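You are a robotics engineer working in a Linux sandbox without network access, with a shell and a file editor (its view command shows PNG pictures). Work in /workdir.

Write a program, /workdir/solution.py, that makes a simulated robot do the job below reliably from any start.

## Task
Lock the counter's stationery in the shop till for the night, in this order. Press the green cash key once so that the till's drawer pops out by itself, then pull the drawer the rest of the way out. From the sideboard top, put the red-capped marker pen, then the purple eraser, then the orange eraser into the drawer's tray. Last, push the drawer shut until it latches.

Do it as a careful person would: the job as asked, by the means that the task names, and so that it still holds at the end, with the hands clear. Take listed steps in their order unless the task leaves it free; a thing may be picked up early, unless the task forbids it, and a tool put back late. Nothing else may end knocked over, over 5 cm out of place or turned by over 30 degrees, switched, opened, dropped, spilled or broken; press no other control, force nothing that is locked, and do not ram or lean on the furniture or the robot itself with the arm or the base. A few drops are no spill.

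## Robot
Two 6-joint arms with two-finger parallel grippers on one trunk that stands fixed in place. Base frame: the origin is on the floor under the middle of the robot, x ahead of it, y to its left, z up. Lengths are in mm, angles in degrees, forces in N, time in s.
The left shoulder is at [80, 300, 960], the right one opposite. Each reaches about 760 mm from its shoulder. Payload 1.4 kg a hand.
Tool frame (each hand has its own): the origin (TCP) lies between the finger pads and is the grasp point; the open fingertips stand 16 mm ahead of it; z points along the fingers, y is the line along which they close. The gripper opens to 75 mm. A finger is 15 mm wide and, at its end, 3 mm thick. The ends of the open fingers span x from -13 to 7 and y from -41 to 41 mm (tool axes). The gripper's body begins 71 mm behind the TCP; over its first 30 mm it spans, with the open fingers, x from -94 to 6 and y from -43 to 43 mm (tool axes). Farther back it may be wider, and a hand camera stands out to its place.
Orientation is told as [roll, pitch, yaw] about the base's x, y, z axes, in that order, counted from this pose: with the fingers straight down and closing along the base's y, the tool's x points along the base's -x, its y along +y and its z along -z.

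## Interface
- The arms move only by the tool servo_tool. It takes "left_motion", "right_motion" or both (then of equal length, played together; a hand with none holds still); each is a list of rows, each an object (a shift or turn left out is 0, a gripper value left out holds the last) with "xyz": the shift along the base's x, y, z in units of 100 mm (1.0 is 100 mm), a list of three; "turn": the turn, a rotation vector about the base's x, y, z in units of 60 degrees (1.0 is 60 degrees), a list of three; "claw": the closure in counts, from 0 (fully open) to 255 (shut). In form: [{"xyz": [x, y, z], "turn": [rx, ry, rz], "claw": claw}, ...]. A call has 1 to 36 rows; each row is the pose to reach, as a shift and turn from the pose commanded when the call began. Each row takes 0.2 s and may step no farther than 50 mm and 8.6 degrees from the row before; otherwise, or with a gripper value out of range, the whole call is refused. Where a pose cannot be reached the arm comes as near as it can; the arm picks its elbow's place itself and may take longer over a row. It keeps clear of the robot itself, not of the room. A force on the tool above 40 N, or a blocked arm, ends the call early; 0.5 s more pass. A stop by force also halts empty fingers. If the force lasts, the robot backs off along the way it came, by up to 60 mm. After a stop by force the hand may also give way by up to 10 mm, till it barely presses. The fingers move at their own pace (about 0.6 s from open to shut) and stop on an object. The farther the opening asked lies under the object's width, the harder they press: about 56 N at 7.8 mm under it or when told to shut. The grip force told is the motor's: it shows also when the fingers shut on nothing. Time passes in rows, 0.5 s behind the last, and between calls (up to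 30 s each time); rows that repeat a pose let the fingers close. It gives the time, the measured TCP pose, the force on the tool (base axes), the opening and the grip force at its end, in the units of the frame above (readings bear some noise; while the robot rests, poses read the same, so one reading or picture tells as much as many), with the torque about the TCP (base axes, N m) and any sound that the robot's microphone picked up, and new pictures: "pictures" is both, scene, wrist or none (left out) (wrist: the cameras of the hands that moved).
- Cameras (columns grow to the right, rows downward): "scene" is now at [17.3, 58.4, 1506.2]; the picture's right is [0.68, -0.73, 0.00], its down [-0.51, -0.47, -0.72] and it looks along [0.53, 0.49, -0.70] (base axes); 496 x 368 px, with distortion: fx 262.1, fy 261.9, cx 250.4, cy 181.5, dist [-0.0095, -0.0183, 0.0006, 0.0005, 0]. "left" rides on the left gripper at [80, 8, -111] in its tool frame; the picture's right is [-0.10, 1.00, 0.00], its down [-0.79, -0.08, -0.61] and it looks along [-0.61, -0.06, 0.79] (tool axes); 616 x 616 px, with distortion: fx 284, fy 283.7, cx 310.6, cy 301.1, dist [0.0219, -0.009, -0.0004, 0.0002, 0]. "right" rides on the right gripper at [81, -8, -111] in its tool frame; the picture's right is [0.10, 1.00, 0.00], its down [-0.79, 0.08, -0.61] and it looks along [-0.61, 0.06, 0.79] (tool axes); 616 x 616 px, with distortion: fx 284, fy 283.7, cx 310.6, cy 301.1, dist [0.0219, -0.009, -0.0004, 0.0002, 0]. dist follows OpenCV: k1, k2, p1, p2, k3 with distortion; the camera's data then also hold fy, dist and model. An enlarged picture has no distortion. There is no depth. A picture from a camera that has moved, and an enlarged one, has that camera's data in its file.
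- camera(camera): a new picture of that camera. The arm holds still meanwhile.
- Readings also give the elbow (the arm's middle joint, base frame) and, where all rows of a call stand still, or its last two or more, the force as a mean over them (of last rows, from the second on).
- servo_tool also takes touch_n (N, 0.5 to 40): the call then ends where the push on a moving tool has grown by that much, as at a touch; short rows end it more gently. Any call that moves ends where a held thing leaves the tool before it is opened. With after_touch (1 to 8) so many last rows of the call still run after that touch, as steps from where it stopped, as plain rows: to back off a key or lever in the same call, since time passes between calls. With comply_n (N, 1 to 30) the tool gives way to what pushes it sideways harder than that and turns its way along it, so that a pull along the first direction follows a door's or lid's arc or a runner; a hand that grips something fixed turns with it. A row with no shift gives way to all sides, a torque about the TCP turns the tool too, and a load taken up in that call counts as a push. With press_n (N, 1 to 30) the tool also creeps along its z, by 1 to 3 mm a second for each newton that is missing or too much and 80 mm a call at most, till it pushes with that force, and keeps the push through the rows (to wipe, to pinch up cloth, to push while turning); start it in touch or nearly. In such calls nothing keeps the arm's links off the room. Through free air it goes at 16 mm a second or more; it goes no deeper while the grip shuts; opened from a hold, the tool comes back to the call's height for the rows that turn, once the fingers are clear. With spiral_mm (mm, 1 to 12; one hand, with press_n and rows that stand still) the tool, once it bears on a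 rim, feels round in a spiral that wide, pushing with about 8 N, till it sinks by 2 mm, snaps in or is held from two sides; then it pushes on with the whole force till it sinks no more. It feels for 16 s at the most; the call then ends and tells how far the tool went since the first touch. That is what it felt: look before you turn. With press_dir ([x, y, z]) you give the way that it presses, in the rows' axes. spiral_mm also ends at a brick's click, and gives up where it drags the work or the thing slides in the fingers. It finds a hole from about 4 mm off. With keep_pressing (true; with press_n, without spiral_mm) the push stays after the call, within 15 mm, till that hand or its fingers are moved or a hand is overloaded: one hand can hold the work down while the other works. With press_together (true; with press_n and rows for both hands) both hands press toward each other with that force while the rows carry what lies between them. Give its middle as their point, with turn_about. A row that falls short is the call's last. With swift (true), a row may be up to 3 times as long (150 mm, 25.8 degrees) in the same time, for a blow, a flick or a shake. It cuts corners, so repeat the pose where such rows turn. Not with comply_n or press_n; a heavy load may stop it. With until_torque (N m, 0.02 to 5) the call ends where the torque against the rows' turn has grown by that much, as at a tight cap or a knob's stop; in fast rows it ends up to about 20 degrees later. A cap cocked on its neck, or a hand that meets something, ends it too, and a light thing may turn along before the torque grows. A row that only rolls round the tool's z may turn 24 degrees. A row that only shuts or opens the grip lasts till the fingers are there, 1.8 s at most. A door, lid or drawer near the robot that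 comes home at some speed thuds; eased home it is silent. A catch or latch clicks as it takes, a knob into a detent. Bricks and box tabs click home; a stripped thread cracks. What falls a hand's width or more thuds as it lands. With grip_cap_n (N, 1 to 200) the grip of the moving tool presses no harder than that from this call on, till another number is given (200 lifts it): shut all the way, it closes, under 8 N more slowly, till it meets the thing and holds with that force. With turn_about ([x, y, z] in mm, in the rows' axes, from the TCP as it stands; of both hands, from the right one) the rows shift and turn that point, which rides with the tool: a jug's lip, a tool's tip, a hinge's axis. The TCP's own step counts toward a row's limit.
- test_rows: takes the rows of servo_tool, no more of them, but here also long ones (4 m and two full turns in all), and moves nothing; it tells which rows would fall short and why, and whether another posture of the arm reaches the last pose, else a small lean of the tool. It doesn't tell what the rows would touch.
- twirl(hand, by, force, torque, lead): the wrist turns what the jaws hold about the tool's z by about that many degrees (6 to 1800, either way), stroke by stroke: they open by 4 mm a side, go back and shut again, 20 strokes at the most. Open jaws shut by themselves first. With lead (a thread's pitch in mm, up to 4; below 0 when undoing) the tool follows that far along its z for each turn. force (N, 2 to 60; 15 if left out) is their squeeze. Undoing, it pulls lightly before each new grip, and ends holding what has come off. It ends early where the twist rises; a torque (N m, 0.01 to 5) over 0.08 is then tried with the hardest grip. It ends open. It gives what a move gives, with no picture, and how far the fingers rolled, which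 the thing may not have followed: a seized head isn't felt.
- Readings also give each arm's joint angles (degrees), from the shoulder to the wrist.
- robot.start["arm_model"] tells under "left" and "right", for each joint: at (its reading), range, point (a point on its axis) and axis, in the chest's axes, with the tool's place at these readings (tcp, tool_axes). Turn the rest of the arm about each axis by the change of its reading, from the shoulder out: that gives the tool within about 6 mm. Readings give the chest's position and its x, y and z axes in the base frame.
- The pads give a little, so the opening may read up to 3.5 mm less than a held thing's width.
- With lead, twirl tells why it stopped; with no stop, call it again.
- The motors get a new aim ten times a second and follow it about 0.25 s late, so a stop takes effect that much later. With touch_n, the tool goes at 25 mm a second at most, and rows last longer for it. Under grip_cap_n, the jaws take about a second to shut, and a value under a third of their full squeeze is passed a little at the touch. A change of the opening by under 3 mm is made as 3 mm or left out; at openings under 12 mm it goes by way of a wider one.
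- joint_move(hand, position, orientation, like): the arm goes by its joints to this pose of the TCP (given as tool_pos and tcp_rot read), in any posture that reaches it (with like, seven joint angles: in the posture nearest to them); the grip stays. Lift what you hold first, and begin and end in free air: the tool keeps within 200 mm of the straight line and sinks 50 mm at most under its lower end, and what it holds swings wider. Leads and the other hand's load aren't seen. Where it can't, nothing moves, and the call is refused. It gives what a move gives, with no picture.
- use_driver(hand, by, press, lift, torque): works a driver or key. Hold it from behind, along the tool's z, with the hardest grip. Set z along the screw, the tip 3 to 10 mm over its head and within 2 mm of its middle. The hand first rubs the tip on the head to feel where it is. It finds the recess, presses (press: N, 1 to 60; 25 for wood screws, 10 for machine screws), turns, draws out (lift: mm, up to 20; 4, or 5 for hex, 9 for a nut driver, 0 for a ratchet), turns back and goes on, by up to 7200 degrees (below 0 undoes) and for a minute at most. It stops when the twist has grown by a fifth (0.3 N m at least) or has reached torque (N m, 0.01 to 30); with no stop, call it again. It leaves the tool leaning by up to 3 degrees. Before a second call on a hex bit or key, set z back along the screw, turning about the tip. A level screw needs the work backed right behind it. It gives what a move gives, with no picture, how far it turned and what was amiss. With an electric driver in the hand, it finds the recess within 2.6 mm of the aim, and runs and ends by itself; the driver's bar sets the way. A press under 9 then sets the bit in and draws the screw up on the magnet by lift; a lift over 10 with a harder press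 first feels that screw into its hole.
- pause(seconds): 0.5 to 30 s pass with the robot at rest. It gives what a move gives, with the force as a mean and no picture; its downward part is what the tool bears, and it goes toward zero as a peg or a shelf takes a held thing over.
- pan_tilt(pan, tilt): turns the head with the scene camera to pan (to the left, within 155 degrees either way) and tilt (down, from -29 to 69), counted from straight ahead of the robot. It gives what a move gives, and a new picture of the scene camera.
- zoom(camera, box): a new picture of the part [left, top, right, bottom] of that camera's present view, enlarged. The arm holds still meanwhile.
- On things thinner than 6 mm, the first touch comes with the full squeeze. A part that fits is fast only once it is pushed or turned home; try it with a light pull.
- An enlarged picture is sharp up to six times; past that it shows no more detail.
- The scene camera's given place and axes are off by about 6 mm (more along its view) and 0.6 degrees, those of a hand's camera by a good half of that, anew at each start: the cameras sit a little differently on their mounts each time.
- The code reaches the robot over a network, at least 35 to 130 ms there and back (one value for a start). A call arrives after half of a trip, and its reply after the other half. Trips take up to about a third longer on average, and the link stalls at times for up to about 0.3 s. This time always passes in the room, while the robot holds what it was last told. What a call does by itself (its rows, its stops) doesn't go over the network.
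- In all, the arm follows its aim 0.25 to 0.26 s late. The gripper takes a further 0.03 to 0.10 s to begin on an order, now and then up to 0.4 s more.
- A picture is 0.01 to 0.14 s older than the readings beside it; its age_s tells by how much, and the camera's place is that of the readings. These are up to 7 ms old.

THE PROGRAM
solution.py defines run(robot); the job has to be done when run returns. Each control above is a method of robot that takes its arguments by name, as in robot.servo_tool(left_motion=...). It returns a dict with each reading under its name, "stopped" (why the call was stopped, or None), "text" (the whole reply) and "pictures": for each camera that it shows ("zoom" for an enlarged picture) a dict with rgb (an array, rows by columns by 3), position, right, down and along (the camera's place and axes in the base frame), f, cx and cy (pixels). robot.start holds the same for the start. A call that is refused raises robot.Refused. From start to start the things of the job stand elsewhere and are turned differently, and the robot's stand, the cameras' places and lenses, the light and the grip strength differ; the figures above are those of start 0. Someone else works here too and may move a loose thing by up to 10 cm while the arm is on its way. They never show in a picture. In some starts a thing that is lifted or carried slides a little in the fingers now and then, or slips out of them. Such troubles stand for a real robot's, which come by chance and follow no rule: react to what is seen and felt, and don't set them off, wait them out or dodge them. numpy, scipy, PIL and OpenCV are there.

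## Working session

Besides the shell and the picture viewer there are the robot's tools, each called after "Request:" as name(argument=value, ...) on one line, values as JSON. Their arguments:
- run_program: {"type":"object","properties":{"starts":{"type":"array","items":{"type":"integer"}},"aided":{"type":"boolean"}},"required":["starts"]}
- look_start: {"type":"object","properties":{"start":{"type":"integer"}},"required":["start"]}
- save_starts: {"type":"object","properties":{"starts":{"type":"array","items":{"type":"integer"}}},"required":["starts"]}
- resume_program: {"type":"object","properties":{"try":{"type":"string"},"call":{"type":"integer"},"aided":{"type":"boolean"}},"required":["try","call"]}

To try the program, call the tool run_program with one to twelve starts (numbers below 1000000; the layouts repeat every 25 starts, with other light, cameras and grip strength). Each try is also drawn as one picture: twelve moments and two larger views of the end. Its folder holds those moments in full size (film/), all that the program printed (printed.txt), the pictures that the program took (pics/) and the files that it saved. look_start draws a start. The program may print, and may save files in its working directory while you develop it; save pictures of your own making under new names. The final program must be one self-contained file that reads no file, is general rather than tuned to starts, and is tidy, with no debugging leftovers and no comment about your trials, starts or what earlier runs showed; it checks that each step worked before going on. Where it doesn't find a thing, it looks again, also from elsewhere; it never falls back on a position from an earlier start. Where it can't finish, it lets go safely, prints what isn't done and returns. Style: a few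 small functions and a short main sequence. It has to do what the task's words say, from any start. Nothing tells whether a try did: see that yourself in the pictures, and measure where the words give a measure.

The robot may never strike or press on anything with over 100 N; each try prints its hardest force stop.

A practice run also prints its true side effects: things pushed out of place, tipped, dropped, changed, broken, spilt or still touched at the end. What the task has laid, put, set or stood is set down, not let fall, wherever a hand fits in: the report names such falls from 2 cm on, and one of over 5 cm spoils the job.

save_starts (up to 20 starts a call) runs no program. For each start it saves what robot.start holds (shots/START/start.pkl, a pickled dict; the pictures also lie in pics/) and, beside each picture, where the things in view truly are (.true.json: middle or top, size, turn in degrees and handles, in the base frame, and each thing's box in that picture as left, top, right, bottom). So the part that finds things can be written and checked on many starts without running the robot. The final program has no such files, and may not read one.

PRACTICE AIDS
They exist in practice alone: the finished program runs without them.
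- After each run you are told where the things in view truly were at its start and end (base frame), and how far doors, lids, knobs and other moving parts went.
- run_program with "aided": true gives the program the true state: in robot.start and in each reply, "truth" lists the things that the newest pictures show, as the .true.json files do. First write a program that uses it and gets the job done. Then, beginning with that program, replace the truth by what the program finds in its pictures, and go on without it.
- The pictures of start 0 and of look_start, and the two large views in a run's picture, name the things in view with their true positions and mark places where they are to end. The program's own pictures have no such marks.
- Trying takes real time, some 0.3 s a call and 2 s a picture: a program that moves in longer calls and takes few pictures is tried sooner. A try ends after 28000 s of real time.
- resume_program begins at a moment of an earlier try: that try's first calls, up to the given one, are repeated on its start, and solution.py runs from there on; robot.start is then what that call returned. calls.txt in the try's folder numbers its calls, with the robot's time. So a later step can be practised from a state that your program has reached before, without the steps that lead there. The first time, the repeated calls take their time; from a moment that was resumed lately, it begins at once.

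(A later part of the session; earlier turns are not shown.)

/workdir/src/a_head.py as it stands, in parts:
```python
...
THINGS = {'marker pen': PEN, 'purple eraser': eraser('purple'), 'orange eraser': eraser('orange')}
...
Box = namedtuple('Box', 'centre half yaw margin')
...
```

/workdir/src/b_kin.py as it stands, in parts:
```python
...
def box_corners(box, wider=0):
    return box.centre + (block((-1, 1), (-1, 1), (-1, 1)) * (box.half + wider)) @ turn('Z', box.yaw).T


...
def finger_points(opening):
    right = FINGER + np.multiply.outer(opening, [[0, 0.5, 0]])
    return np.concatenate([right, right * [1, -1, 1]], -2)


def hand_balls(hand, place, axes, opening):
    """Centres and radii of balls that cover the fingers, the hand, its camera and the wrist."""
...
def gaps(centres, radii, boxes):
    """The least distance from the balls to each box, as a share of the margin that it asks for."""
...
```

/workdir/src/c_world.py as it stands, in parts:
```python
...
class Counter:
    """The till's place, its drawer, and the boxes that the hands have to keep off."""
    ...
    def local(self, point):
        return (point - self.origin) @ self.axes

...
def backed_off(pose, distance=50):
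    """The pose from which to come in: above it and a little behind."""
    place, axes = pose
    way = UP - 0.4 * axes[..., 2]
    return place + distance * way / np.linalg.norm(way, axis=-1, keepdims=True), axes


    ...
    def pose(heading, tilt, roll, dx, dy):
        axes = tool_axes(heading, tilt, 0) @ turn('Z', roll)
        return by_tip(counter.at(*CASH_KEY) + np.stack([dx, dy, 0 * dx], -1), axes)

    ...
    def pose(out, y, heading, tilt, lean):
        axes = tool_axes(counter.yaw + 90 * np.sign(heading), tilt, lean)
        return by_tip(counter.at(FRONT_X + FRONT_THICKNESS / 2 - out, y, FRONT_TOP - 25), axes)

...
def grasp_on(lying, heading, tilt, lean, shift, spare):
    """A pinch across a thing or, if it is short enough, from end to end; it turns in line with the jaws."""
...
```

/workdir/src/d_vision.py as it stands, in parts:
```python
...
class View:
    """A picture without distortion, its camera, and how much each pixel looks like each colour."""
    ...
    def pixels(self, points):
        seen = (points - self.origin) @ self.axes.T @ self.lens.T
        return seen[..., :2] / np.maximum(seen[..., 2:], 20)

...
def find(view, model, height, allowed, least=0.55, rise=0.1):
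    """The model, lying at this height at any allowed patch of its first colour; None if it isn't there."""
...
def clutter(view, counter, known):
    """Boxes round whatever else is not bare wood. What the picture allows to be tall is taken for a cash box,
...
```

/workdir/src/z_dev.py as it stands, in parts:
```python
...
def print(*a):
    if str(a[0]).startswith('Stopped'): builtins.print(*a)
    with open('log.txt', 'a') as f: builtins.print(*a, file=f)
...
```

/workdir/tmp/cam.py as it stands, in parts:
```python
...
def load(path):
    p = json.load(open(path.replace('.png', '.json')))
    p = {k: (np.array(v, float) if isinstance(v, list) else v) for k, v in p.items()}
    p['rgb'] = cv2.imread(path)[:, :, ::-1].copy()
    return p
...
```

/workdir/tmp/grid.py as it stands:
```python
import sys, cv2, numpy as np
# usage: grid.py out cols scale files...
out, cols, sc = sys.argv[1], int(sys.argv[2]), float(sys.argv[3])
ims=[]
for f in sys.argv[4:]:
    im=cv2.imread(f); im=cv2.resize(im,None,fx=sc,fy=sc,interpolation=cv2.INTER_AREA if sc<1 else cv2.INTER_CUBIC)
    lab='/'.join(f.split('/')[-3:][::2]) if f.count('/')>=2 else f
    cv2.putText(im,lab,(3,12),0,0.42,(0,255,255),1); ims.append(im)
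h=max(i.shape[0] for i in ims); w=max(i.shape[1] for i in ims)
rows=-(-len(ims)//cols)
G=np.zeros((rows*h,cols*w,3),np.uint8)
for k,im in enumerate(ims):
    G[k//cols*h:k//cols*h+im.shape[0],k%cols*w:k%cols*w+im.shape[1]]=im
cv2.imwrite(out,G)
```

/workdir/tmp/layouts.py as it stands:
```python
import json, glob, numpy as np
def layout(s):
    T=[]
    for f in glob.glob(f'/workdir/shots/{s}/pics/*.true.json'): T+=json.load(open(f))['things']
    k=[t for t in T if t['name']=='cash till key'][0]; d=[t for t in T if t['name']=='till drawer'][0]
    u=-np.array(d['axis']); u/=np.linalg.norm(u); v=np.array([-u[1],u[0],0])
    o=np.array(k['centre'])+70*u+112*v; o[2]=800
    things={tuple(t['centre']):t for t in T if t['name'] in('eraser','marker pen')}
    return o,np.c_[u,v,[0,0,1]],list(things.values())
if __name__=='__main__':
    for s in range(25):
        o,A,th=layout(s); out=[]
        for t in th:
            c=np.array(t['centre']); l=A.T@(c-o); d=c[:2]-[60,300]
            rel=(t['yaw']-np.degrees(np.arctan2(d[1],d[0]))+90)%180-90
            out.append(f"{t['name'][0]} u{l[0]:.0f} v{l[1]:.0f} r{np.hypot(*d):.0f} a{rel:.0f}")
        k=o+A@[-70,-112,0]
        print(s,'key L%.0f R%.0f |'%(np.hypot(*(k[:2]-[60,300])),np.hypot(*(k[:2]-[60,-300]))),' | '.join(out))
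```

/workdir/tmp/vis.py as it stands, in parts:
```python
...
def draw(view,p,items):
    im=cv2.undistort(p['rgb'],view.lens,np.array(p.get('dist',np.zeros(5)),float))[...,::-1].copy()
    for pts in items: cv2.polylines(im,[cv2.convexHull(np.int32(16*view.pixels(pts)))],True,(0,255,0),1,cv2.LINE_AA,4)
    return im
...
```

View /workdir/tmp/g.png

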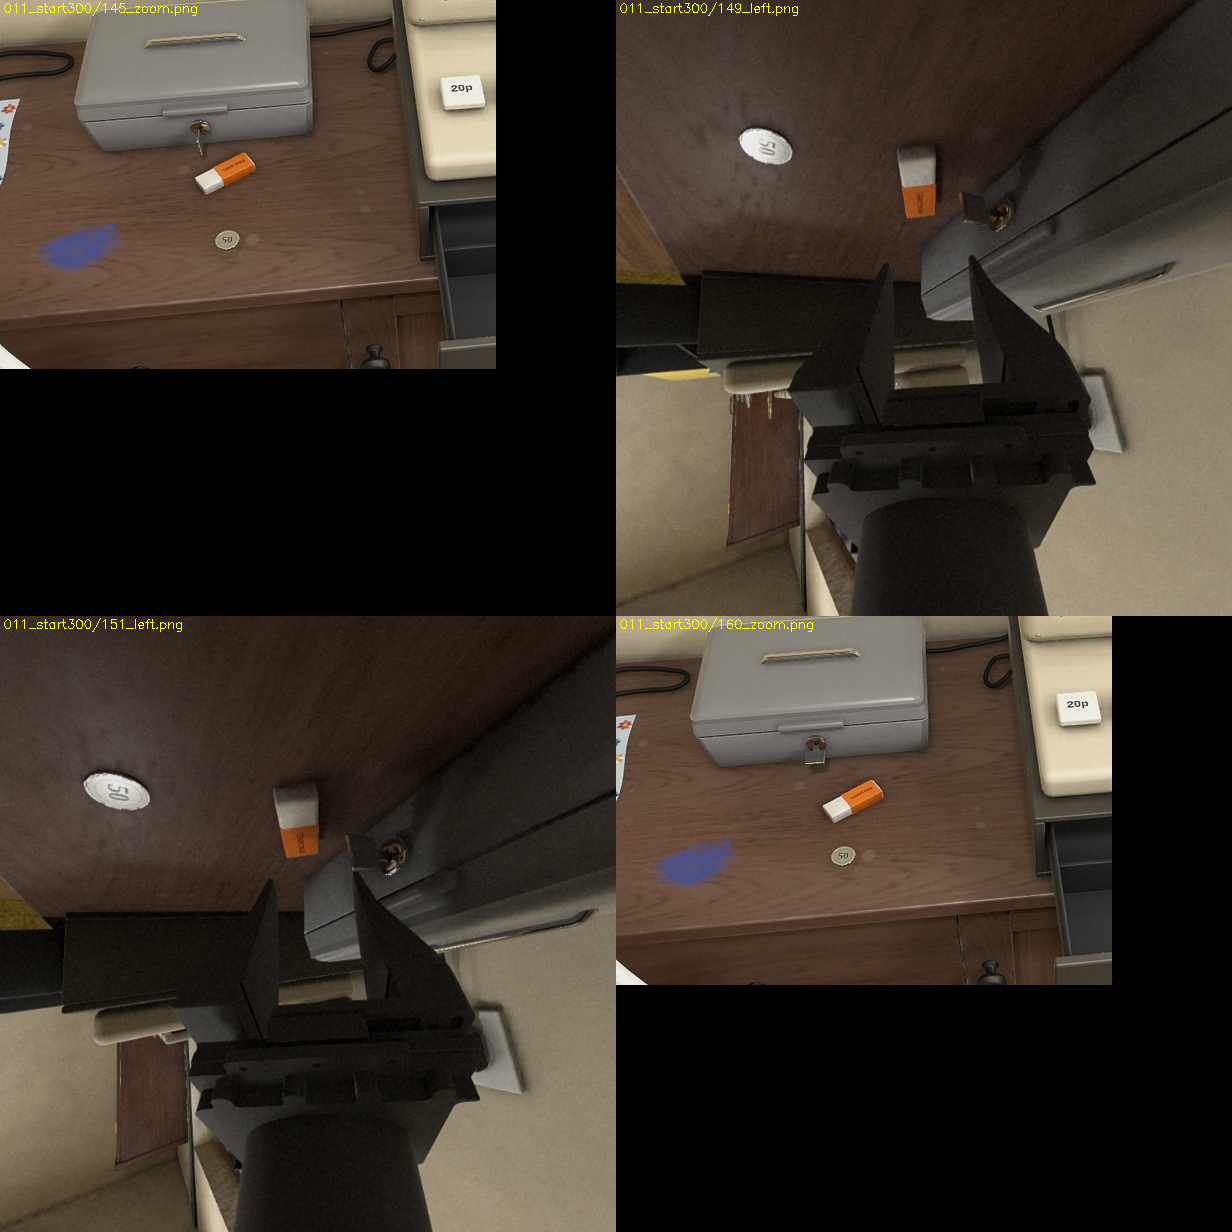

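```bash
cd /workdir; cat tmp/vis.py; cat tmp/v3.py; cat tmp/ed.py; head -12 runs/011_start300/log.txt | cut -c1-200; grep -n "TILL\|close_in" runs/011_start300/log.txt | head
```

```text
import sys,time,glob,re; sys.path.insert(0,'/workdir/tmp')
exec(''.join(open(f'/workdir/src/{n}.py').read() for n in('a_head','b_kin','c_world','d_vision')))
from layouts import layout
from cam import load
np.set_printoptions(suppress=True,precision=1,linewidth=200)
def truth(s):
    o,A,th=layout(s%25); return Counter(o,np.degrees(np.arctan2(A[1,0],A[0,0]))),th
def draw(view,p,items):
    im=cv2.undistort(p['rgb'],view.lens,np.array(p.get('dist',np.zeros(5)),float))[...,::-1].copy()
    for pts in items: cv2.polylines(im,[cv2.convexHull(np.int32(16*view.pixels(pts)))],True,(0,255,0),1,cv2.LINE_AA,4)
    return im
def boxpts(b): return box_corners(b)
def size_of(m): return np.ptp(np.vstack([p for _,p in m]),axis=0)
exec(open('/workdir/tmp/vis.py').read())
nums=lambda s:[float(x) for x in re.findall(r'-?\d+\.?\d*',s)]
ims=[]
for d in sorted(glob.glob('/workdir/runs/009*')+glob.glob('/workdir/runs/010*')):
    s=int(d.split('start')[1]); c,th=truth(s); out=f'{s}'; ck=c.at(*CASH_KEY)
    for f in sorted(glob.glob(d+'/pics/*scene.png'))[1:]:
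        t0=time.time(); k=find(View(load(f)),KEY_ROW,TOP_Z+KEY_TOP,lambda q:np.hypot(*q[:2])<1100,0.3)
        out+=' -' if k is None else f' {np.linalg.norm(k.place-ck):.0f}/{k.share:.2f}'
    Z=sorted(glob.glob(d+'/pics/*zoom.png')); got=None
    for i,f in enumerate(Z[:3]):
        v=View(load(f)); k=find(v,KEYS,TOP_Z+KEY_TOP,lambda q:True,0.6)
        if k and (got:=till_at(v,k)) and v.lens[0,0]>900: break
    if not got or i+2>=len(Z): print(out,'no till'); continue
    cc,rise=got; sh=rise*UP; out+=f' | rise {rise:.0f} yaw {wrap(cc.yaw-c.yaw):.1f} drawer {drawer_opening(View(load(Z[i+1]),sh),cc)}'
    p=load(Z[i+2]); v=View(p,sh); known=[]
    for n,(size,model) in THINGS.items():
        q=find(v,model,TOP_Z+size[2]/2,lambda q:True,0.5)
        if not q: out+=' NONE'; continue
        known.append(Box(q.place,np.array(size)/2,q.yaw,10))
        l=cc.local(q.place)[:2]; t=min((c.local(np.array(t['centre']))[:2] for t in th),key=lambda t:np.linalg.norm(t-l))
        out+=f' {l-t}{q.share:.2f}' if np.linalg.norm(l-t)<40 else ' ?'
    cl=clutter(v,cc,known); print(out,[ (cc.local(b.centre)[:2]-b.half[:2]).round() for b in cl if b.half[2]==38.5])
    ims.append(draw(v,p,[box_corners(b) for b in cl]))
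im=np.vstack([np.hstack(ims[i:i+4]) for i in(0,4,8)]); cv2.imwrite('/workdir/tmp/g.png',cv2.resize(im,None,fx=0.7,fy=0.7,interpolation=cv2.INTER_AREA))
def sub(f,a,b):
    f='/workdir/src/'+f+'.py'; s=open(f).read(); assert s.count(a)==1,(f,a,s.count(a)); open(f,'w').write(s.replace(a,b))
      .1s l at [305.3 302.1 939.9] err [-0.6 -0.1 -4.7] 0.7 F [-3.3, 0.3, -2.8] w 75.1   left joints allow a turn about the tool's z of: [120.0, -120.0]
      .2s r at [ 396.6 -299.7  939.3] err [-0.8 -0.1 -4.9] 0.8 F [0.4, 0.9, -2.3] w 75.1   right joints allow a turn about the tool's z of: [120.0, -120.0]
      .3s l at [304.9 301.9 979.3] err [-1.  -0.2 -5.3] 0.8 F [-2.3, -0.2, -2.6] w 75.1   left joints allow a turn about the tool's z of: [120.0, -120.0]
   travel (0, 0) 0.0
      .7s l at [-145.   561.7 1044.8] err [-0.2 -0.4  1.3] 0.6 F [0.4, -1.6, -2.1] w 75.1   left joints allow a turn about the tool's z of: [120.0, -120.0]
      .8s r at [ 396.1 -300.   979.8] err [-1.3 -0.3 -4.4] 0.8 F [-2.2, 0.1, -2.8] w 75.1   right joints allow a turn about the tool's z of: [120.0, -120.0]
   travel (0, 0) 0.0
      .12s r at [-145.3 -561.1 1038.8] err [-0.5  1.  -4.7] 0.9 F [2.1, 2.3, -2.7] w 75.1   right joints allow a turn about the tool's z of: [120.0, -120.0]
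TILL [636.5 391.7 800. ] 45.134016601161136 1.3972993163023375
SURVEY drawer 0.0
   seen marker pen [-131.3  386.4    9. ] 99 0.92 base [270.1 571.2 809. ]
   seen purple eraser [-13.9 215.8   6. ] -100 0.86 base [473.7 534.1 806. ]
9:TILL [636.5 391.7 800. ] 45.134016601161136 1.3972993163023375
19:   close_in 85 (array([ 4.4,  7.3, -9. ]), np.float64(-1.8), np.float64(0.85))
21:   close_in 40 (array([ 6.3,  8.4, -8.9]), np.float64(-2.2), np.float64(0.8))
26:   close_in 85 (array([ 0.1,  0.1, -9.5]), np.float64(-2.1), np.float64(0.84))
28:   close_in 40 (array([ 1.2,  0.9, -9.5]), np.float64(-2.2), np.float64(0.82))
82:   close_in 85 (array([-5.2, -9.5, -5.7]), np.float64(-1.3), np.float64(0.93))
84:   close_in 40 (array([-5.5, -8.8, -5.6]), np.float64(-1.5), np.float64(0.92))
120:   close_in 85 (array([-5.7, -7.1, -7.4]), np.float64(-1.4), np.float64(0.93))
122:   close_in 40 (array([-6.1, -4.6, -8.2]), np.float64(-1.2), np.float64(0.91))
160:   close_in 85 (array([ 1.4, -4.7, -1.3]), np.float64(-0.1), np.float64(0.81))
```

```bash
cd /workdir; cat tmp/plantest.py; cat tmp/layouts.py; ls tmp
```

```text
import sys,time; sys.path.insert(0,'/workdir/tmp')
exec(''.join(open(f'/workdir/src/{n}.py').read() for n in('a_head','b_kin','c_world')))
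from layouts import layout
np.set_printoptions(suppress=True,precision=0,linewidth=200)
def world(s):
    o,A,th=layout(s); c=Counter(o,np.degrees(np.arctan2(A[1,0],A[0,0])))
    c.clutter=[c.box((16,184),(265,515),(0,78)),c.box((80,120),(320,460),(0,102)),c.box((-10,16),(378,402),(20,52),12),c.box((-132,-108),(348,372),(0,2),4)]
    k=1
    for t in th:
        if t['name']=='eraser': T=list(THINGS)[k]; k+=1
        else: T='marker pen'
        c.things[T]=Box(np.array(t['centre']),np.array(THINGS[T].size)/2,t['yaw'],10)
    return c
if __name__=='__main__':
  q=np.array([20,30,70,40,25,60.]); print(inverse('left',*forward('left',q)))
  for s in map(int,sys.argv[2:]) if sys.argv[2:] else range(25):
    c=world(s); t0=time.time()
    if sys.argv[1]=='till':
        a,pa=plan_press(c); c.drawer=102; b,_=plan_pull(c,40); c.drawer=150; d,_=plan_push(c)
        print(s,*[f'| {p.hand[0]} {p.cost:.1f} {p.values}' for p in(a,b,d)],inverse(a.hand,*pa)[1].round(),f'{time.time()-t0:.1f}s')
    else:
        c.drawer=150
        for T in THINGS:
            if T not in c.things: continue
            t0=time.time(); p=plan_carry(c,T,tray_site(c)); g=grasp_on(c.things[T],*p.values[:5]); v=p.values.copy(); v[3]*=10
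            print(s,T[:3],p.hand[0],f'{p.cost:.1f} take {taking_cost(p.hand,c.things[T],g,c.everything(T)):.1f} w{g.width:.0f} skew {wrap(v[0]-c.things[T].yaw,90):.0f}',v,f'{time.time()-t0:.1f}s')
            c.things[T]=Box(c.at(*p.values[5:7],TRAY_FLOOR+THINGS[T].size[2]/2),np.array(THINGS[T].size)/2,p.values[7]+90*(g.width>50),10)
import json, glob, numpy as np
def layout(s):
    T=[]
    for f in glob.glob(f'/workdir/shots/{s}/pics/*.true.json'): T+=json.load(open(f))['things']
    k=[t for t in T if t['name']=='cash till key'][0]; d=[t for t in T if t['name']=='till drawer'][0]
    u=-np.array(d['axis']); u/=np.linalg.norm(u); v=np.array([-u[1],u[0],0])
    o=np.array(k['centre'])+70*u+112*v; o[2]=800
    things={tuple(t['centre']):t for t in T if t['name'] in('eraser','marker pen')}
    return o,np.c_[u,v,[0,0,1]],list(things.values())
if __name__=='__main__':
    for s in range(25):
        o,A,th=layout(s); out=[]
        for t in th:
            c=np.array(t['centre']); l=A.T@(c-o); d=c[:2]-[60,300]
            rel=(t['yaw']-np.degrees(np.arctan2(d[1],d[0]))+90)%180-90
            out.append(f"{t['name'][0]} u{l[0]:.0f} v{l[1]:.0f} r{np.hypot(*d):.0f} a{rel:.0f}")
        k=o+A@[-70,-112,0]
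        print(s,'key L%.0f R%.0f |'%(np.hypot(*(k[:2]-[60,300])),np.hypot(*(k[:2]-[60,-300]))),' | '.join(out))
a.png
aided.py
aided2.py
b.png
cam.py
col.py
ed.py
fitkeys.py
g.png
grid.py
jt.py
kin.py
l.txt
layouts.py
lib.py
o1.txt
o2.txt
plantest.py
plot.py
scenes0.png
scenes1.png
scenes2.png
slots.py
summ.py
t.py
v1.py
v2.py
v3.py
v4.py
vis.py
```

```bash
cd /workdir; cat > tmp/t.py <<'E'
exec(open('/workdir/tmp/vis.py').read())
d='/workdir/runs/011_start300/pics/'
c=Counter(np.array([636.5+7.5,391.7+9.3,800]),45.13); sh=np.array([7.5,9.3,1.4]); c.drawer=143
p=load(d+'145_zoom.png'); v=View(p,sh)
size,model=THINGS['orange eraser']; q=find(v,model,806,lambda q:True,0.5); print(c.local(q.place),q.yaw)
b=Box(q.place,np.array(size)/2,q.yaw,10)
cl=clutter(v,c,[b])
for k in cl: print(c.local(k.centre)-k.half,c.local(k.centre)+k.half)
g=grasp_on(b,*map(np.array,[-11.9,39.,4.5,-0.3,19.6]))
print(g.opening,g.pose[0])
for dist in (0,10,20,30,40,50):
    ce,ra=hand_balls('left',*backed_off(g.pose,dist),g.opening)
    print(dist,gaps(ce,ra,cl)*[k.margin for k in cl], c.local(ce[0]),c.local(ce[16]))
im=draw(v,p,[box_corners(k) for k in cl]); cv2.imwrite('/workdir/tmp/g.png',cv2.resize(im,None,fx=2,fy=2))
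E
python3 tmp/t.py
```

```text
[-32.2 366.4   6. ] 166.40159552602265
[-132.  350.    0.] [-108.  372.    2.]
[ 22. 270.   0.] [128. 554.   2.]
[ 16. 270.   0.] [168. 520.  77.]
[ 74. 325.   0.] [124. 465. 102.]
[-12. 383.   0.] [ 24. 407.  52.]
41.965486384344686 [348.6 639.1 817.3]
0 [37.4 34.6 12.2 60.2  3.3] [-18.1 384.8   2.7] [-53.2 362.1  -0.6]
10 [43.6 38.9 16.5 64.   2.1] [-19.3 386.3  12.6] [-54.4 363.5   9.3]
20 [50.3 45.  22.2 67.2  2.2] [-20.5 387.8  22.4] [-55.6 365.   19.1]
30 [55.6 51.2 24.1 71.5  3.3] [-21.7 389.3  32.2] [-56.8 366.5  28.9]
40 [59.9 58.4 29.1 76.3  4.5] [-22.8 390.8  42. ] [-57.9 368.   38.7]
50 [65.5 66.3 31.2 79.8  8.5] [-24.  392.2  51.8] [-59.1 369.5  48.5]
```

View /workdir/tmp/g.png

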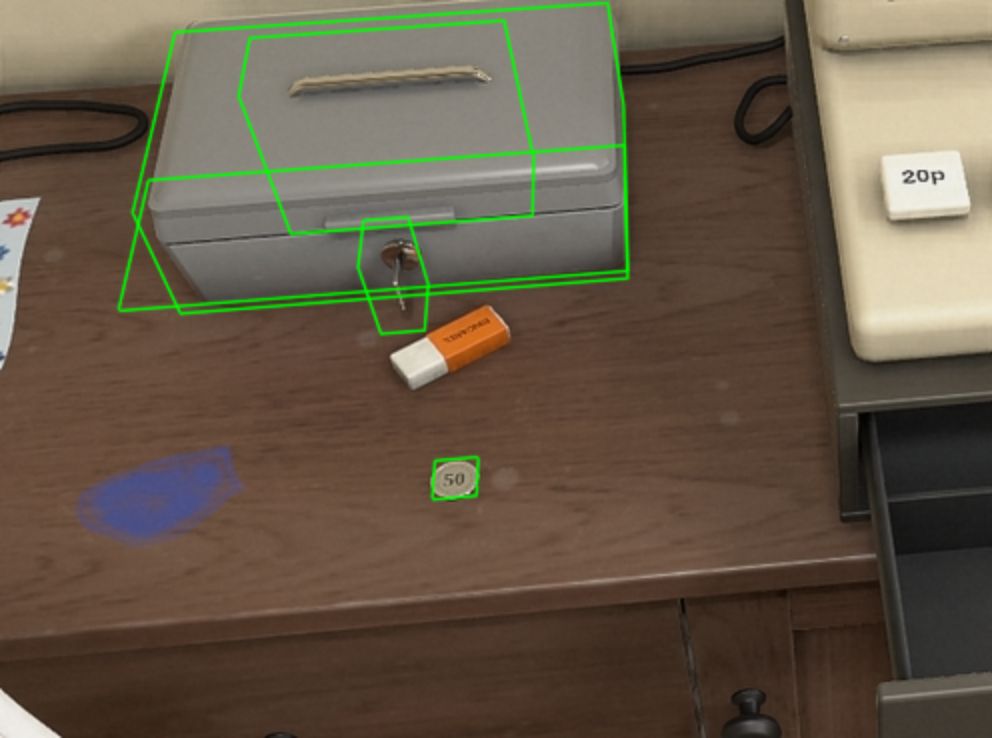

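```bash
cd /workdir; cat tmp/cam.py | head -30; cat runs/011_start300/pics/151_left.json; cat > tmp/t.py <<'E'
exec(open('/workdir/tmp/vis.py').read())
import json
ims=[]
for d in sorted(glob.glob('/workdir/runs/011*')+glob.glob('/workdir/runs/010*'))[6:]:
    fs=sorted(glob.glob(d+'/pics/*_left.png'))
    p=load(fs[0]); v=View(p)
    # tool frame camera
    v.origin=np.array([80,8,-111.]); v.axes=np.array([[-.0998,.995,0],[-.787,-.079,-.612],[-.609,-.061,.791]])
    im=cv2.undistort(p['rgb'],v.lens,np.array(p['dist'],float))[...,::-1].copy()
    im=np.uint8(255*(im/255)**0.6)
    im=cv2.resize(im,None,fx=2,fy=2)
    for q in v.pixels(finger_points(75.)): cv2.circle(im,tuple(np.int32(q*2+0.5)),2,(0,255,0),-1)
    ims.append(im[460:760,380:860])
cv2.imwrite('/workdir/tmp/g.png',np.vstack([np.hstack(ims[i:i+3]) for i in(0,3,6,9)]))
E
python3 tmp/t.py
```

```text
import numpy as np, cv2, json
from scipy.spatial.transform import Rotation as Rot
from scipy.optimize import least_squares
def load(path):
    p = json.load(open(path.replace('.png', '.json')))
    p = {k: (np.array(v, float) if isinstance(v, list) else v) for k, v in p.items()}
    p['rgb'] = cv2.imread(path)[:, :, ::-1].copy()
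    return p
def axes(p): return np.array([p['right'], p['down'], p['along']])
def project(p, P):
    c = (np.asarray(P, float) - p['position']) @ axes(p).T
    x, y = c[..., 0] / c[..., 2], c[..., 1] / c[..., 2]
    k1, k2, p1, p2, k3 = p.get('dist', np.zeros(5))
    r = x * x + y * y; g = 1 + k1 * r + k2 * r * r
    x, y = x * g + 2 * p1 * x * y + p2 * (r + 2 * x * x), y * g + p1 * (r + 2 * y * y) + 2 * p2 * x * y
    return np.stack([p['cx'] + p['f'] * x, p['cy'] + p.get('fy', p['f']) * y], -1)
def rays(p, px):
    K = np.array([[p['f'], 0, p['cx']], [0, p.get('fy', p['f']), p['cy']], [0, 0, 1]])
    n = cv2.undistortPoints(np.asarray(px, float).reshape(-1, 1, 2), K, np.asarray(p.get('dist', np.zeros(5))))[:, 0]
    return np.c_[n, np.ones(len(n))] @ axes(p)
def onplane(p, px, z, ax=2):
    d = rays(p, px); return p['position'] + d * ((z - p['position'][ax]) / d[:, ax])[:, None]
def moved(p, x):
    R = Rot.from_rotvec(np.radians(x[3:])).as_matrix()
    return {**p, 'position': p['position'] + x[:3], **{k: R @ p[k] for k in ('right', 'down', 'along')}}
{"position": [214.0, 668.4, 896.9], "right": [0.2788, 0.9482, 0.1523], "down": [0.1796, -0.2073, 0.9617], "along": [0.9434, -0.2407, -0.228], "f": 284.0, "cx": 310.6, "cy": 301.1, "fy": 283.7, "dist": [0.0219, -0.009, -0.0004, 0.0002, 0], "model": "radial", "age_s": 0.052}
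```

View /workdir/tmp/g.png

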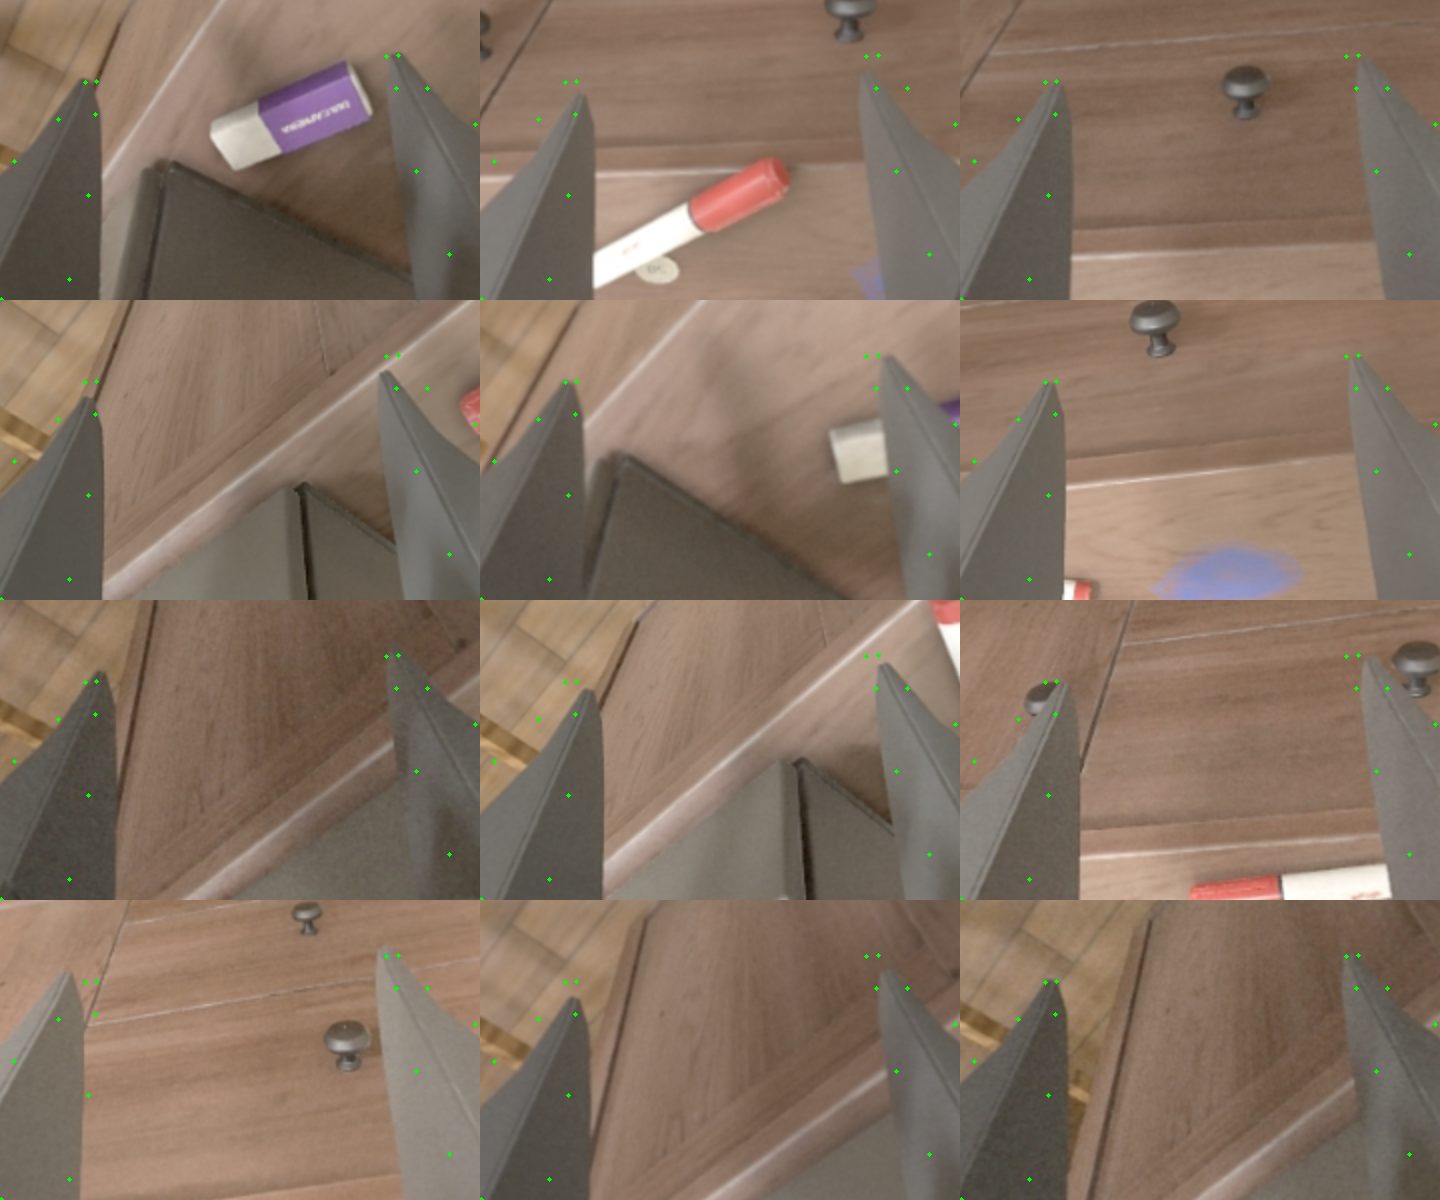

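```bash
cd /workdir; ls runs/011_start303/pics | grep left.png | tr '\n' ' '; grep -n "CARRY orange" -B1 -A22 runs/011_start303/log.txt | sed 's/left joints allow.*//' | cut -c1-200 | sed -n 1,75p
```

```text
000_left.png 018_left.png 021_left.png 068_left.png 070_left.png 107_left.png 109_left.png 113_left.png 115_left.png 148_left.png 159_left.png 178_left.png 180_left.png 201_left.png 211_left.png 152-   seen orange eraser [ 32.1 219.2   6. ] 158 0.85 base [577.1 506.5 806. ]
153:CARRY orange eraser Plan(cost=np.float64(4.993358442530943), hand='left', values=array([ -33.7,   31.2,   13. ,   -0.1,   32.4, -252.4,   77.7,   45.7,   29.7,    1.7]))
154-  detour Plan(cost=np.float64(4.6865421951561155), hand='left', values=array([ -33.8,   31.3,   13.2,   -0.1,   32. , -118.2,  251.3,  -57.3,   31.3,    1.2]))
155-   travel (0, 4) 0.0
156-      .174s l at [469.1 610.2 954.6] err [-3.   0.1  2.7] 0.6 F [-5.7, -4.4, -1.1] w 57.8   
157-      .176s l at [553.2 512.4 906.8] err [-1.9  0.2  3.4] 0.5 F [-4.1, -1.9, 0.2] w 57.8   
158-      .177s l at [555.3 523.2 908.9] err [-0.9 -0.9  4.1] 0.9 F [-6.9, -4.9, -1.8] w 57.8   
159-   close_in 85 None
160-      .178s l at [547.9 524.3 937.8] err [-1.9 -1.3 -6.4] 0.7 F [-2.6, -2.1, -4.1] w 57.8   
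161-   travel (0, 0) 0.0
162-      .182s l at [ -89.   630.5 1030.3] err [ 0.4  3.4 -1.4] 0.5 F [-2.8, 5.8, 2.3] w 57.8   
163-      .184s l at [-145.4  564.8 1041.6] err [-0.6  2.7 -1.9] 0.4 F [-1.3, 2.5, 0.0] w 57.8   
164-SURVEY drawer 138.0
165-   seen purple eraser [-222.9  -75.4   22. ] -42 0.93 base [605.2 118.  822. ]
166-   seen orange eraser [ 32.2 219.1   6. ] 158 0.86 base [577.2 506.6 806. ]
167:CARRY orange eraser Plan(cost=np.float64(5.016646361155877), hand='left', values=array([ -33.6,   30.8,   12.9,   -0.2,   32. , -252.2,   82.3,   45.8,   29. ,    1.9]))
168-  detour Plan(cost=np.float64(4.705341456811587), hand='left', values=array([-33.7,  31.4,  13.3,  -0.1,  32.1, -77.9, 257.8, -48.8,  31.4,   1.3]))
169-   travel (0, 4) 0.0
170-      .192s l at [468.6 609.6 955.2] err [-3.5 -0.6  3.2] 0.8 F [-5.3, -3.2, -0.6] w 57.8   
171-      .194s l at [553.5 511.  906.9] err [-1.7 -1.3  3.5] 0.4 F [-5.8, -2.8, 0.0] w 57.8   
172-      .195s l at [556.7 522.4 908.9] err [ 0.5 -1.8  4.1] 0.7 F [-7.0, -4.7, -0.4] w 57.8   
173-   close_in 85 None
174-      .196s l at [573.  523.1 844.9] err [ 3.4  2.  12. ] 1.5 F [-6.4, -2.9, 1.2] w 57.8   
175-      .197s l at [574.3 524.1 843.3] err [ 6.7  4.2 14.4] 2.0 F [4.2, 2.3, 4.4] w 57.8   
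176-      .198s l at [574.7 526.  843. ] err [ 9.6  7.9 18.1] 3.3 F [5.7, 3.6, 4.8] w 57.8   
177-      .199s l at [575.3 526.4 843.4] err [12.7 10.8 22.5] 4.5 F [5.7, 2.9, 5.0] w 57.8   
178-      .200s l at [575.8 526.7 843.6] err [15.7 13.6 26.7] 5.7 F [6.3, 3.3, 6.2] w 57.8   
179-      .201s l at [575.5 527.3 842.9] err [15.4 14.2 26. ] 5.7 F [3.9, 2.1, 5.8] w 0.0   
180-   touched 22.704641960628123 [ 5.9  6.2 22. ] width 0.0
181-      .202s l at [576.  529.2 846. ] err [15.9 16.1 29.1] 6.3 F [0.0, 0.0, 0.7] w 57.0   left hand out of reach, approached as far as the arm can: row 1 (row 1: the arm can't take that pose from t
182-      .204s l at [559.2 521.1 857.7] err [ -2.5  -1.8 -12.5] 4.9 F [1.2, -0.6, -3.0] w 57.0   
183-      .205s l at [554.7 522.8 899.8] err [-0.7 -1.6 -9.9] 5.0 F [4.8, 2.8, -2.0] w 57.0   
184-   travel (4, 0) 0.0
185-      .209s l at [ -66.3  651.  1024.7] err [ 0.3  3.2 -1.9] 5.6 F [-1.2, 5.7, 1.6] w 57.0   
186-      .211s l at [-145.9  564.9 1041. ] err [-1.1  2.8 -2.5] 5.5 F [-4.8, 6.2, 2.4] w 57.0   
187-SURVEY drawer 137.0
188-   seen purple eraser [-222.9  -75.4   22. ] -42 0.93 base [605.2 118.  822. ]
189-   seen orange eraser [ 29.1 218.4   6. ] 159 0.86 base [575.5 503.9 806. ]
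190:CARRY orange eraser Plan(cost=np.float64(4.727801041288379), hand='left', values=array([ -35. ,   29.8,   11.7,   -0.2,   35.4, -250.8,   80.3,   45.8,   27.9,    1.9]))
191-  detour Plan(cost=np.float64(4.404811965542842), hand='left', values=array([-35. ,  30. ,  11.8,  -0.2,  35.9, -73.4, 298.4,  67.2,  29.9,   1.1]))
192-   travel (0, 4) 0.0
193-      .220s l at [465.8 608.3 954.9] err [-4.   0.   2.7] 5.9 F [0.4, -0.5, -0.4] w 61.0   
194-      .221s l at [551.  510.8 906.6] err [-1.4 -0.1  3.3] 6.2 F [-9.2, -4.2, -1.8] w 61.0   
195-      .222s l at [553.1 521.9 908.2] err [-0.4 -0.9  3.5] 6.5 F [-1.3, -1.3, 0.7] w 61.0   
196-   close_in 85 (array([9.4, 7.8, 4.2]), np.float64(-1.7), np.float64(0.54))
197-      .223s l at [568.8 517.7 872. ] err [0.2 0.9 8.9] 6.6 F [-5.0, -1.9, 1.4] w 61.0   
198-   close_in 40 None
199-      .224s l at [574.7 516.3 843.9] err [0.1 1.2 8.4] 6.4 F [-2.3, -0.2, 0.9] w 61.0   
200-      .225s l at [575.7 515.2 840.7] err [1.2 0.8 9.2] 6.4 F [-0.5, 0.6, 2.0] w 61.0   
201-      .226s l at [574.8 515.  836.9] err [1.  0.6 9.4] 6.3 F [-0.1, 0.3, 2.0] w 61.0   
202-      .226s l at [573.9 514.6 832. ] err [0.2 0.1 8.5] 6.1 F [-2.4, 0.0, 2.2] w 61.0   
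203-      .227s l at [574.  514.6 831. ] err [-0.1 -0.2 11.5] 6.1 F [-4.9, -1.8, 3.9] w 61.0   
204-      .228s l at [574.  514.7 830.7] err [-0.4 -0.4 15.2] 6.1 F [-1.8, -0.1, 5.2] w 61.0   
205-      .229s l at [574.  514.9 830.5] err [-0.7 -0.5 19. ] 6.1 F [-2.1, 0.1, 6.5] w 61.0   
206-      .230s l at [574.  515.1 830.2] err [-1.1 -0.4 22.7] 6.1 F [-4.4, -2.0, 7.5] w 61.0   
207-      .231s l at [574.4 513.2 826. ] err [-0.7 -2.3 18.5] 5.6 F [-4.0, -1.2, 5.3] w 21.0   
208-   touched 6.650022264463587 [-0.2 -1.9  2.5] width 21.0
209-      .232s l at [566.4 513.3 862.7] err [0. 0. 0.] 0.0 F [2.3, 0.7, -2.7] w 0.0 stopped in row 5 (left hand): the held thing left the tool; the commanded pose is now the measured one  
210-      .233s l at [558.3 511.9 890.8] err [ -1.5  -2.5 -11.3] 1.1 F [4.6, 2.4, -1.9] w 0.0   
211-   travel (4, 0) 0.0
212-      .238s l at [ -65.4  651.7 1020. ] err [ 0.6  2.8 -4. ] 0.7 F [0.8, 1.6, -0.6] w 0.0   
--
216-   seen orange eraser [ 33.7 226.8   6. ] 165 0.85 base [572.8 513.1 806. ]
217:CARRY orange eraser Plan(cost=np.float64(6.76580301107631), hand='left', values=array([ -45.2,   21.1,    8.1,   -0.3,   34.9, -252.5,   79.6,   45. ,   21.2,    0.5]))
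218-  detour Plan(cost=np.float64(6.594659606273219), hand='left', values=array([ -45.2,   21.1,    8.1,   -0.3,   34.7, -114.8,  281. ,   62.1,   21.1,    1.3]))
219-   travel (0, 4) 0.0
220-      .248s l at [466.8 619.3 960.1] err [-1.5  1.2  3. ] 0.4 F [-5.8, -5.5, -1.5] w 67.8   
221-      .249s l at [553.4 520.6 905.2] err [ 0.2 -0.2  1.8] 0.4 F [0.3, 0.2, -0.5] w 67.8   
222-      .250s l at [554.4 523.  908.8] err [ 1.4 -1.1  5.4] 0.7 F [-7.1, -3.8, -1.9] w 67.8   
223-   close_in 85 None
224-      .251s l at [538.8 519.1 927.8] err [ 0.7 -1.6 -9.6] 1.3 F [13.2, 5.9, 2.4] w 67.8   
225-   travel (0, 0) 0.0
226-      .256s l at [-108.7  610.2 1036.2] err [-0.   3.  -1.9] 0.5 F [-2.7, 5.5, 2.0] w 67.8   
227-      .257s l at [-145.8  563.9 1041.8] err [-1.   1.8 -1.7] 0.3 F [-2.1, 4.0, 3.4] w 67.8   
228-SURVEY drawer 137.0
```

```bash
cd /workdir; P=runs/011_start303/pics; python3 tmp/grid.py tmp/g.png 3 0.8 $P/148_left.png $P/178_left.png $P/180_left.png $P/201_left.png $(ls $P/*zoom.png | sed -n '13,14p'); sed -n 229,275p runs/011_start303/log.txt | sed 's/left joints allow.*//' | cut -c1-160; grep -n "out of reach" runs/011_start303/log.txt | cut -c100-700
```

```text
   seen purple eraser [-223.   -75.6   22. ] -43 0.93 base [605.3 117.8 822. ]
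   seen orange eraser [ 33.7 226.9   6. ] 165 0.85 base [572.7 513.1 806. ]
CARRY orange eraser Plan(cost=np.float64(6.793434326496298), hand='left', values=array([ -45.2,   21.1,    8.1,   -0.3,   34.9, -252.5,   76.9,   45.1,   21.1, 
  detour Plan(cost=np.float64(6.625695991705114), hand='left', values=array([ -45.2,   21.1,    8.1,   -0.3,   34.8, -117.1,  275. ,   -4.3,   21.1,    0.7]))
   travel (0, 4) 0.0
      .266s l at [467.1 619.2 958.8] err [-1.2  1.1  1.8] 0.7 F [-10.0, -9.0, -5.7] w 67.8   
      .267s l at [552.5 521.4 907.2] err [-0.6  0.6  3.9] 0.5 F [6.7, 3.0, 2.2] w 67.8   
      .268s l at [553.2 523.8 908.5] err [ 0.2 -0.2  5.1] 0.7 F [-12.2, -6.6, -3.0] w 67.8   
   close_in 85 None
      .270s l at [570.4 526.8 841.7] err [-0.7  2.2  6.6] 0.6 F [-7.2, -1.6, 0.7] w 67.8   
      .271s l at [572.6 526.1 838.8] err [1.1 2.9 7.7] 0.9 F [7.0, 4.2, 1.0] w 67.8   
      .272s l at [569.  524.5 825.1] err [-1.7  2.2 -2. ] 0.3 F [7.9, 6.0, 1.8] w 67.8   
      .272s l at [568.6 524.3 824.4] err [-3.3  2.   1.3] 0.2 F [-5.5, -1.6, 0.0] w 67.8   
      .273s l at [571.1 524.7 825. ] err [-2.3  2.2  5.9] 0.3 F [-7.2, -2.6, 0.0] w 67.8   
      .274s l at [572.  525.4 824.6] err [-1.4  3.   9.5] 0.5 F [6.7, 4.9, 4.4] w 68.0   
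      .275s l at [572.1 525.5 824.2] err [-0.8  3.6 13.1] 0.5 F [8.6, 5.6, 7.0] w 68.0   
      .276s l at [571.5 525.3 823.9] err [-0.8  3.9 16.8] 0.7 F [8.7, 6.4, 6.8] w 68.0   
      .277s l at [569.6 523.8 822.5] err [-2.7  2.4 15.4] 0.9 F [-7.5, -2.9, 2.8] w 21.2   
   touched 0.8378912820431879 [-1.5 -0.8 -0.6] width 21.2
      .278s l at [564.9 525.8 881.3] err [ 0.6 -0.3  9.2] 1.0 F [-12.1, -6.4, -1.2] w 21.2   
   travel (14, 8) 0.0
      .283s l at [473.2 199.9 942.6] err [ 0.3 -0.9  4.1] 0.9 F [0.8, -0.1, 2.4] w 21.2   
      .284s l at [474.1 199.3 863.6] err [ 1.2 -1.5  5.1] 0.9 F [0.7, -0.5, 1.4] w 21.2   
      .285s l at [473.8 199.7 858.7] err [ 1.7 -2.   4.2] 0.9 F [-0.5, -0.4, 1.4] w 21.2   
      .286s l at [472.  200.4 854.1] err [ 0.4 -1.9  3.6] 0.8 F [-0.4, -0.2, 2.1] w 21.2   
      .287s l at [473.  200.6 850.7] err [ 0.9 -1.9  4.2] 0.9 F [-6.6, 2.2, 0.9] w 21.2   
      .288s l at [472.1 200.6 846.2] err [ 0.1 -2.   3.7] 0.4 F [-2.6, 0.3, 1.5] w 21.0   
      .289s l at [473.9 200.7 843.2] err [ 1.4 -2.   4.7] 0.6 F [3.6, -3.0, 0.8] w 21.0   
      .290s l at [475.3 202.  841.4] err [ 3.5 -0.8  6.9] 1.0 F [3.5, -1.3, 3.0] w 21.0   
      .290s l at [477.1 203.  841. ] err [ 6.7  0.9 10.5] 1.6 F [3.3, -1.2, 5.1] w 21.0   
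   laid 2.5268781710078656 [4.2 2.2 2.5]
      .291s l at [474.9 203.8 837.5] err [4.5 1.7 7. ] 1.7 F [1.4, -0.3, 4.1] w 35.0   
      .293s l at [472.5 203.8 931.7] err [-0.4  3.  -6.8] 1.2 F [-2.2, 1.3, -2.4] w 35.0   
      .294s l at [470.7 200.6 974.5] err [ 0.7  2.8 -3.8] 0.9 F [0.9, 0.3, -1.3] w 35.0   
   travel (0, 0) 0.0
      .299s l at [ -26.4  637.1 1031.7] err [-1.8  2.1 -2. ] 0.4 F [0.0, 2.5, 0.6] w 35.0   
      .300s l at [-146.7  562.9 1041.4] err [-1.9  0.8 -2.1] 0.5 F [-3.5, 5.0, 2.1] w 35.0   
SURVEY drawer 131.0
   seen purple eraser [-215.9  -75.7   22. ] -42 0.93 base [610.3 122.7 822. ]
   seen orange eraser [-237.3   85.    22. ] -137 0.67 base [481.6 221.1 822. ]
PUSH Plan(cost=np.float64(0.14860627656737543), hand='left', values=array([ 0. ,  0. , 57.4,  0. ]))
   travel (0, 4) 0.0
      .306s l at [446.6 436.8 976.3] err [-2.4 -1.6  1. ] 0.7 F [-7.7, 0.1, -3.6] w 0.0   
      .308s l at [454.1  72.3 934.3] err [-0.6 -1.7  4. ] 0.8 F [3.0, -4.0, 1.7] w 0.0   
      .310s l at [454.3  71.1 877.2] err [-0.4 -2.9  4.9] 0.9 F [-2.9, 5.8, 1.4] w 0.0   
      .311s l at [454.6  72.1 873.1] err [-0.3 -3.6  4.8] 1.0 F [-0.2, 0.8, 1.8] w 0.0   
      .312s l at [455.   73.5 869.6] err [ 0.  -3.4  5.3] 1.0 F [-0.6, -0.6, 1.3] w 0.0   
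and out of reach, approached as far as the arm can: row 1 (row 1: the arm can't take that pose from this posture; short by 0.0 mm and 6.0 degrees) left joints allow a turn about the tool's z of: [60.0, -180.0]
```

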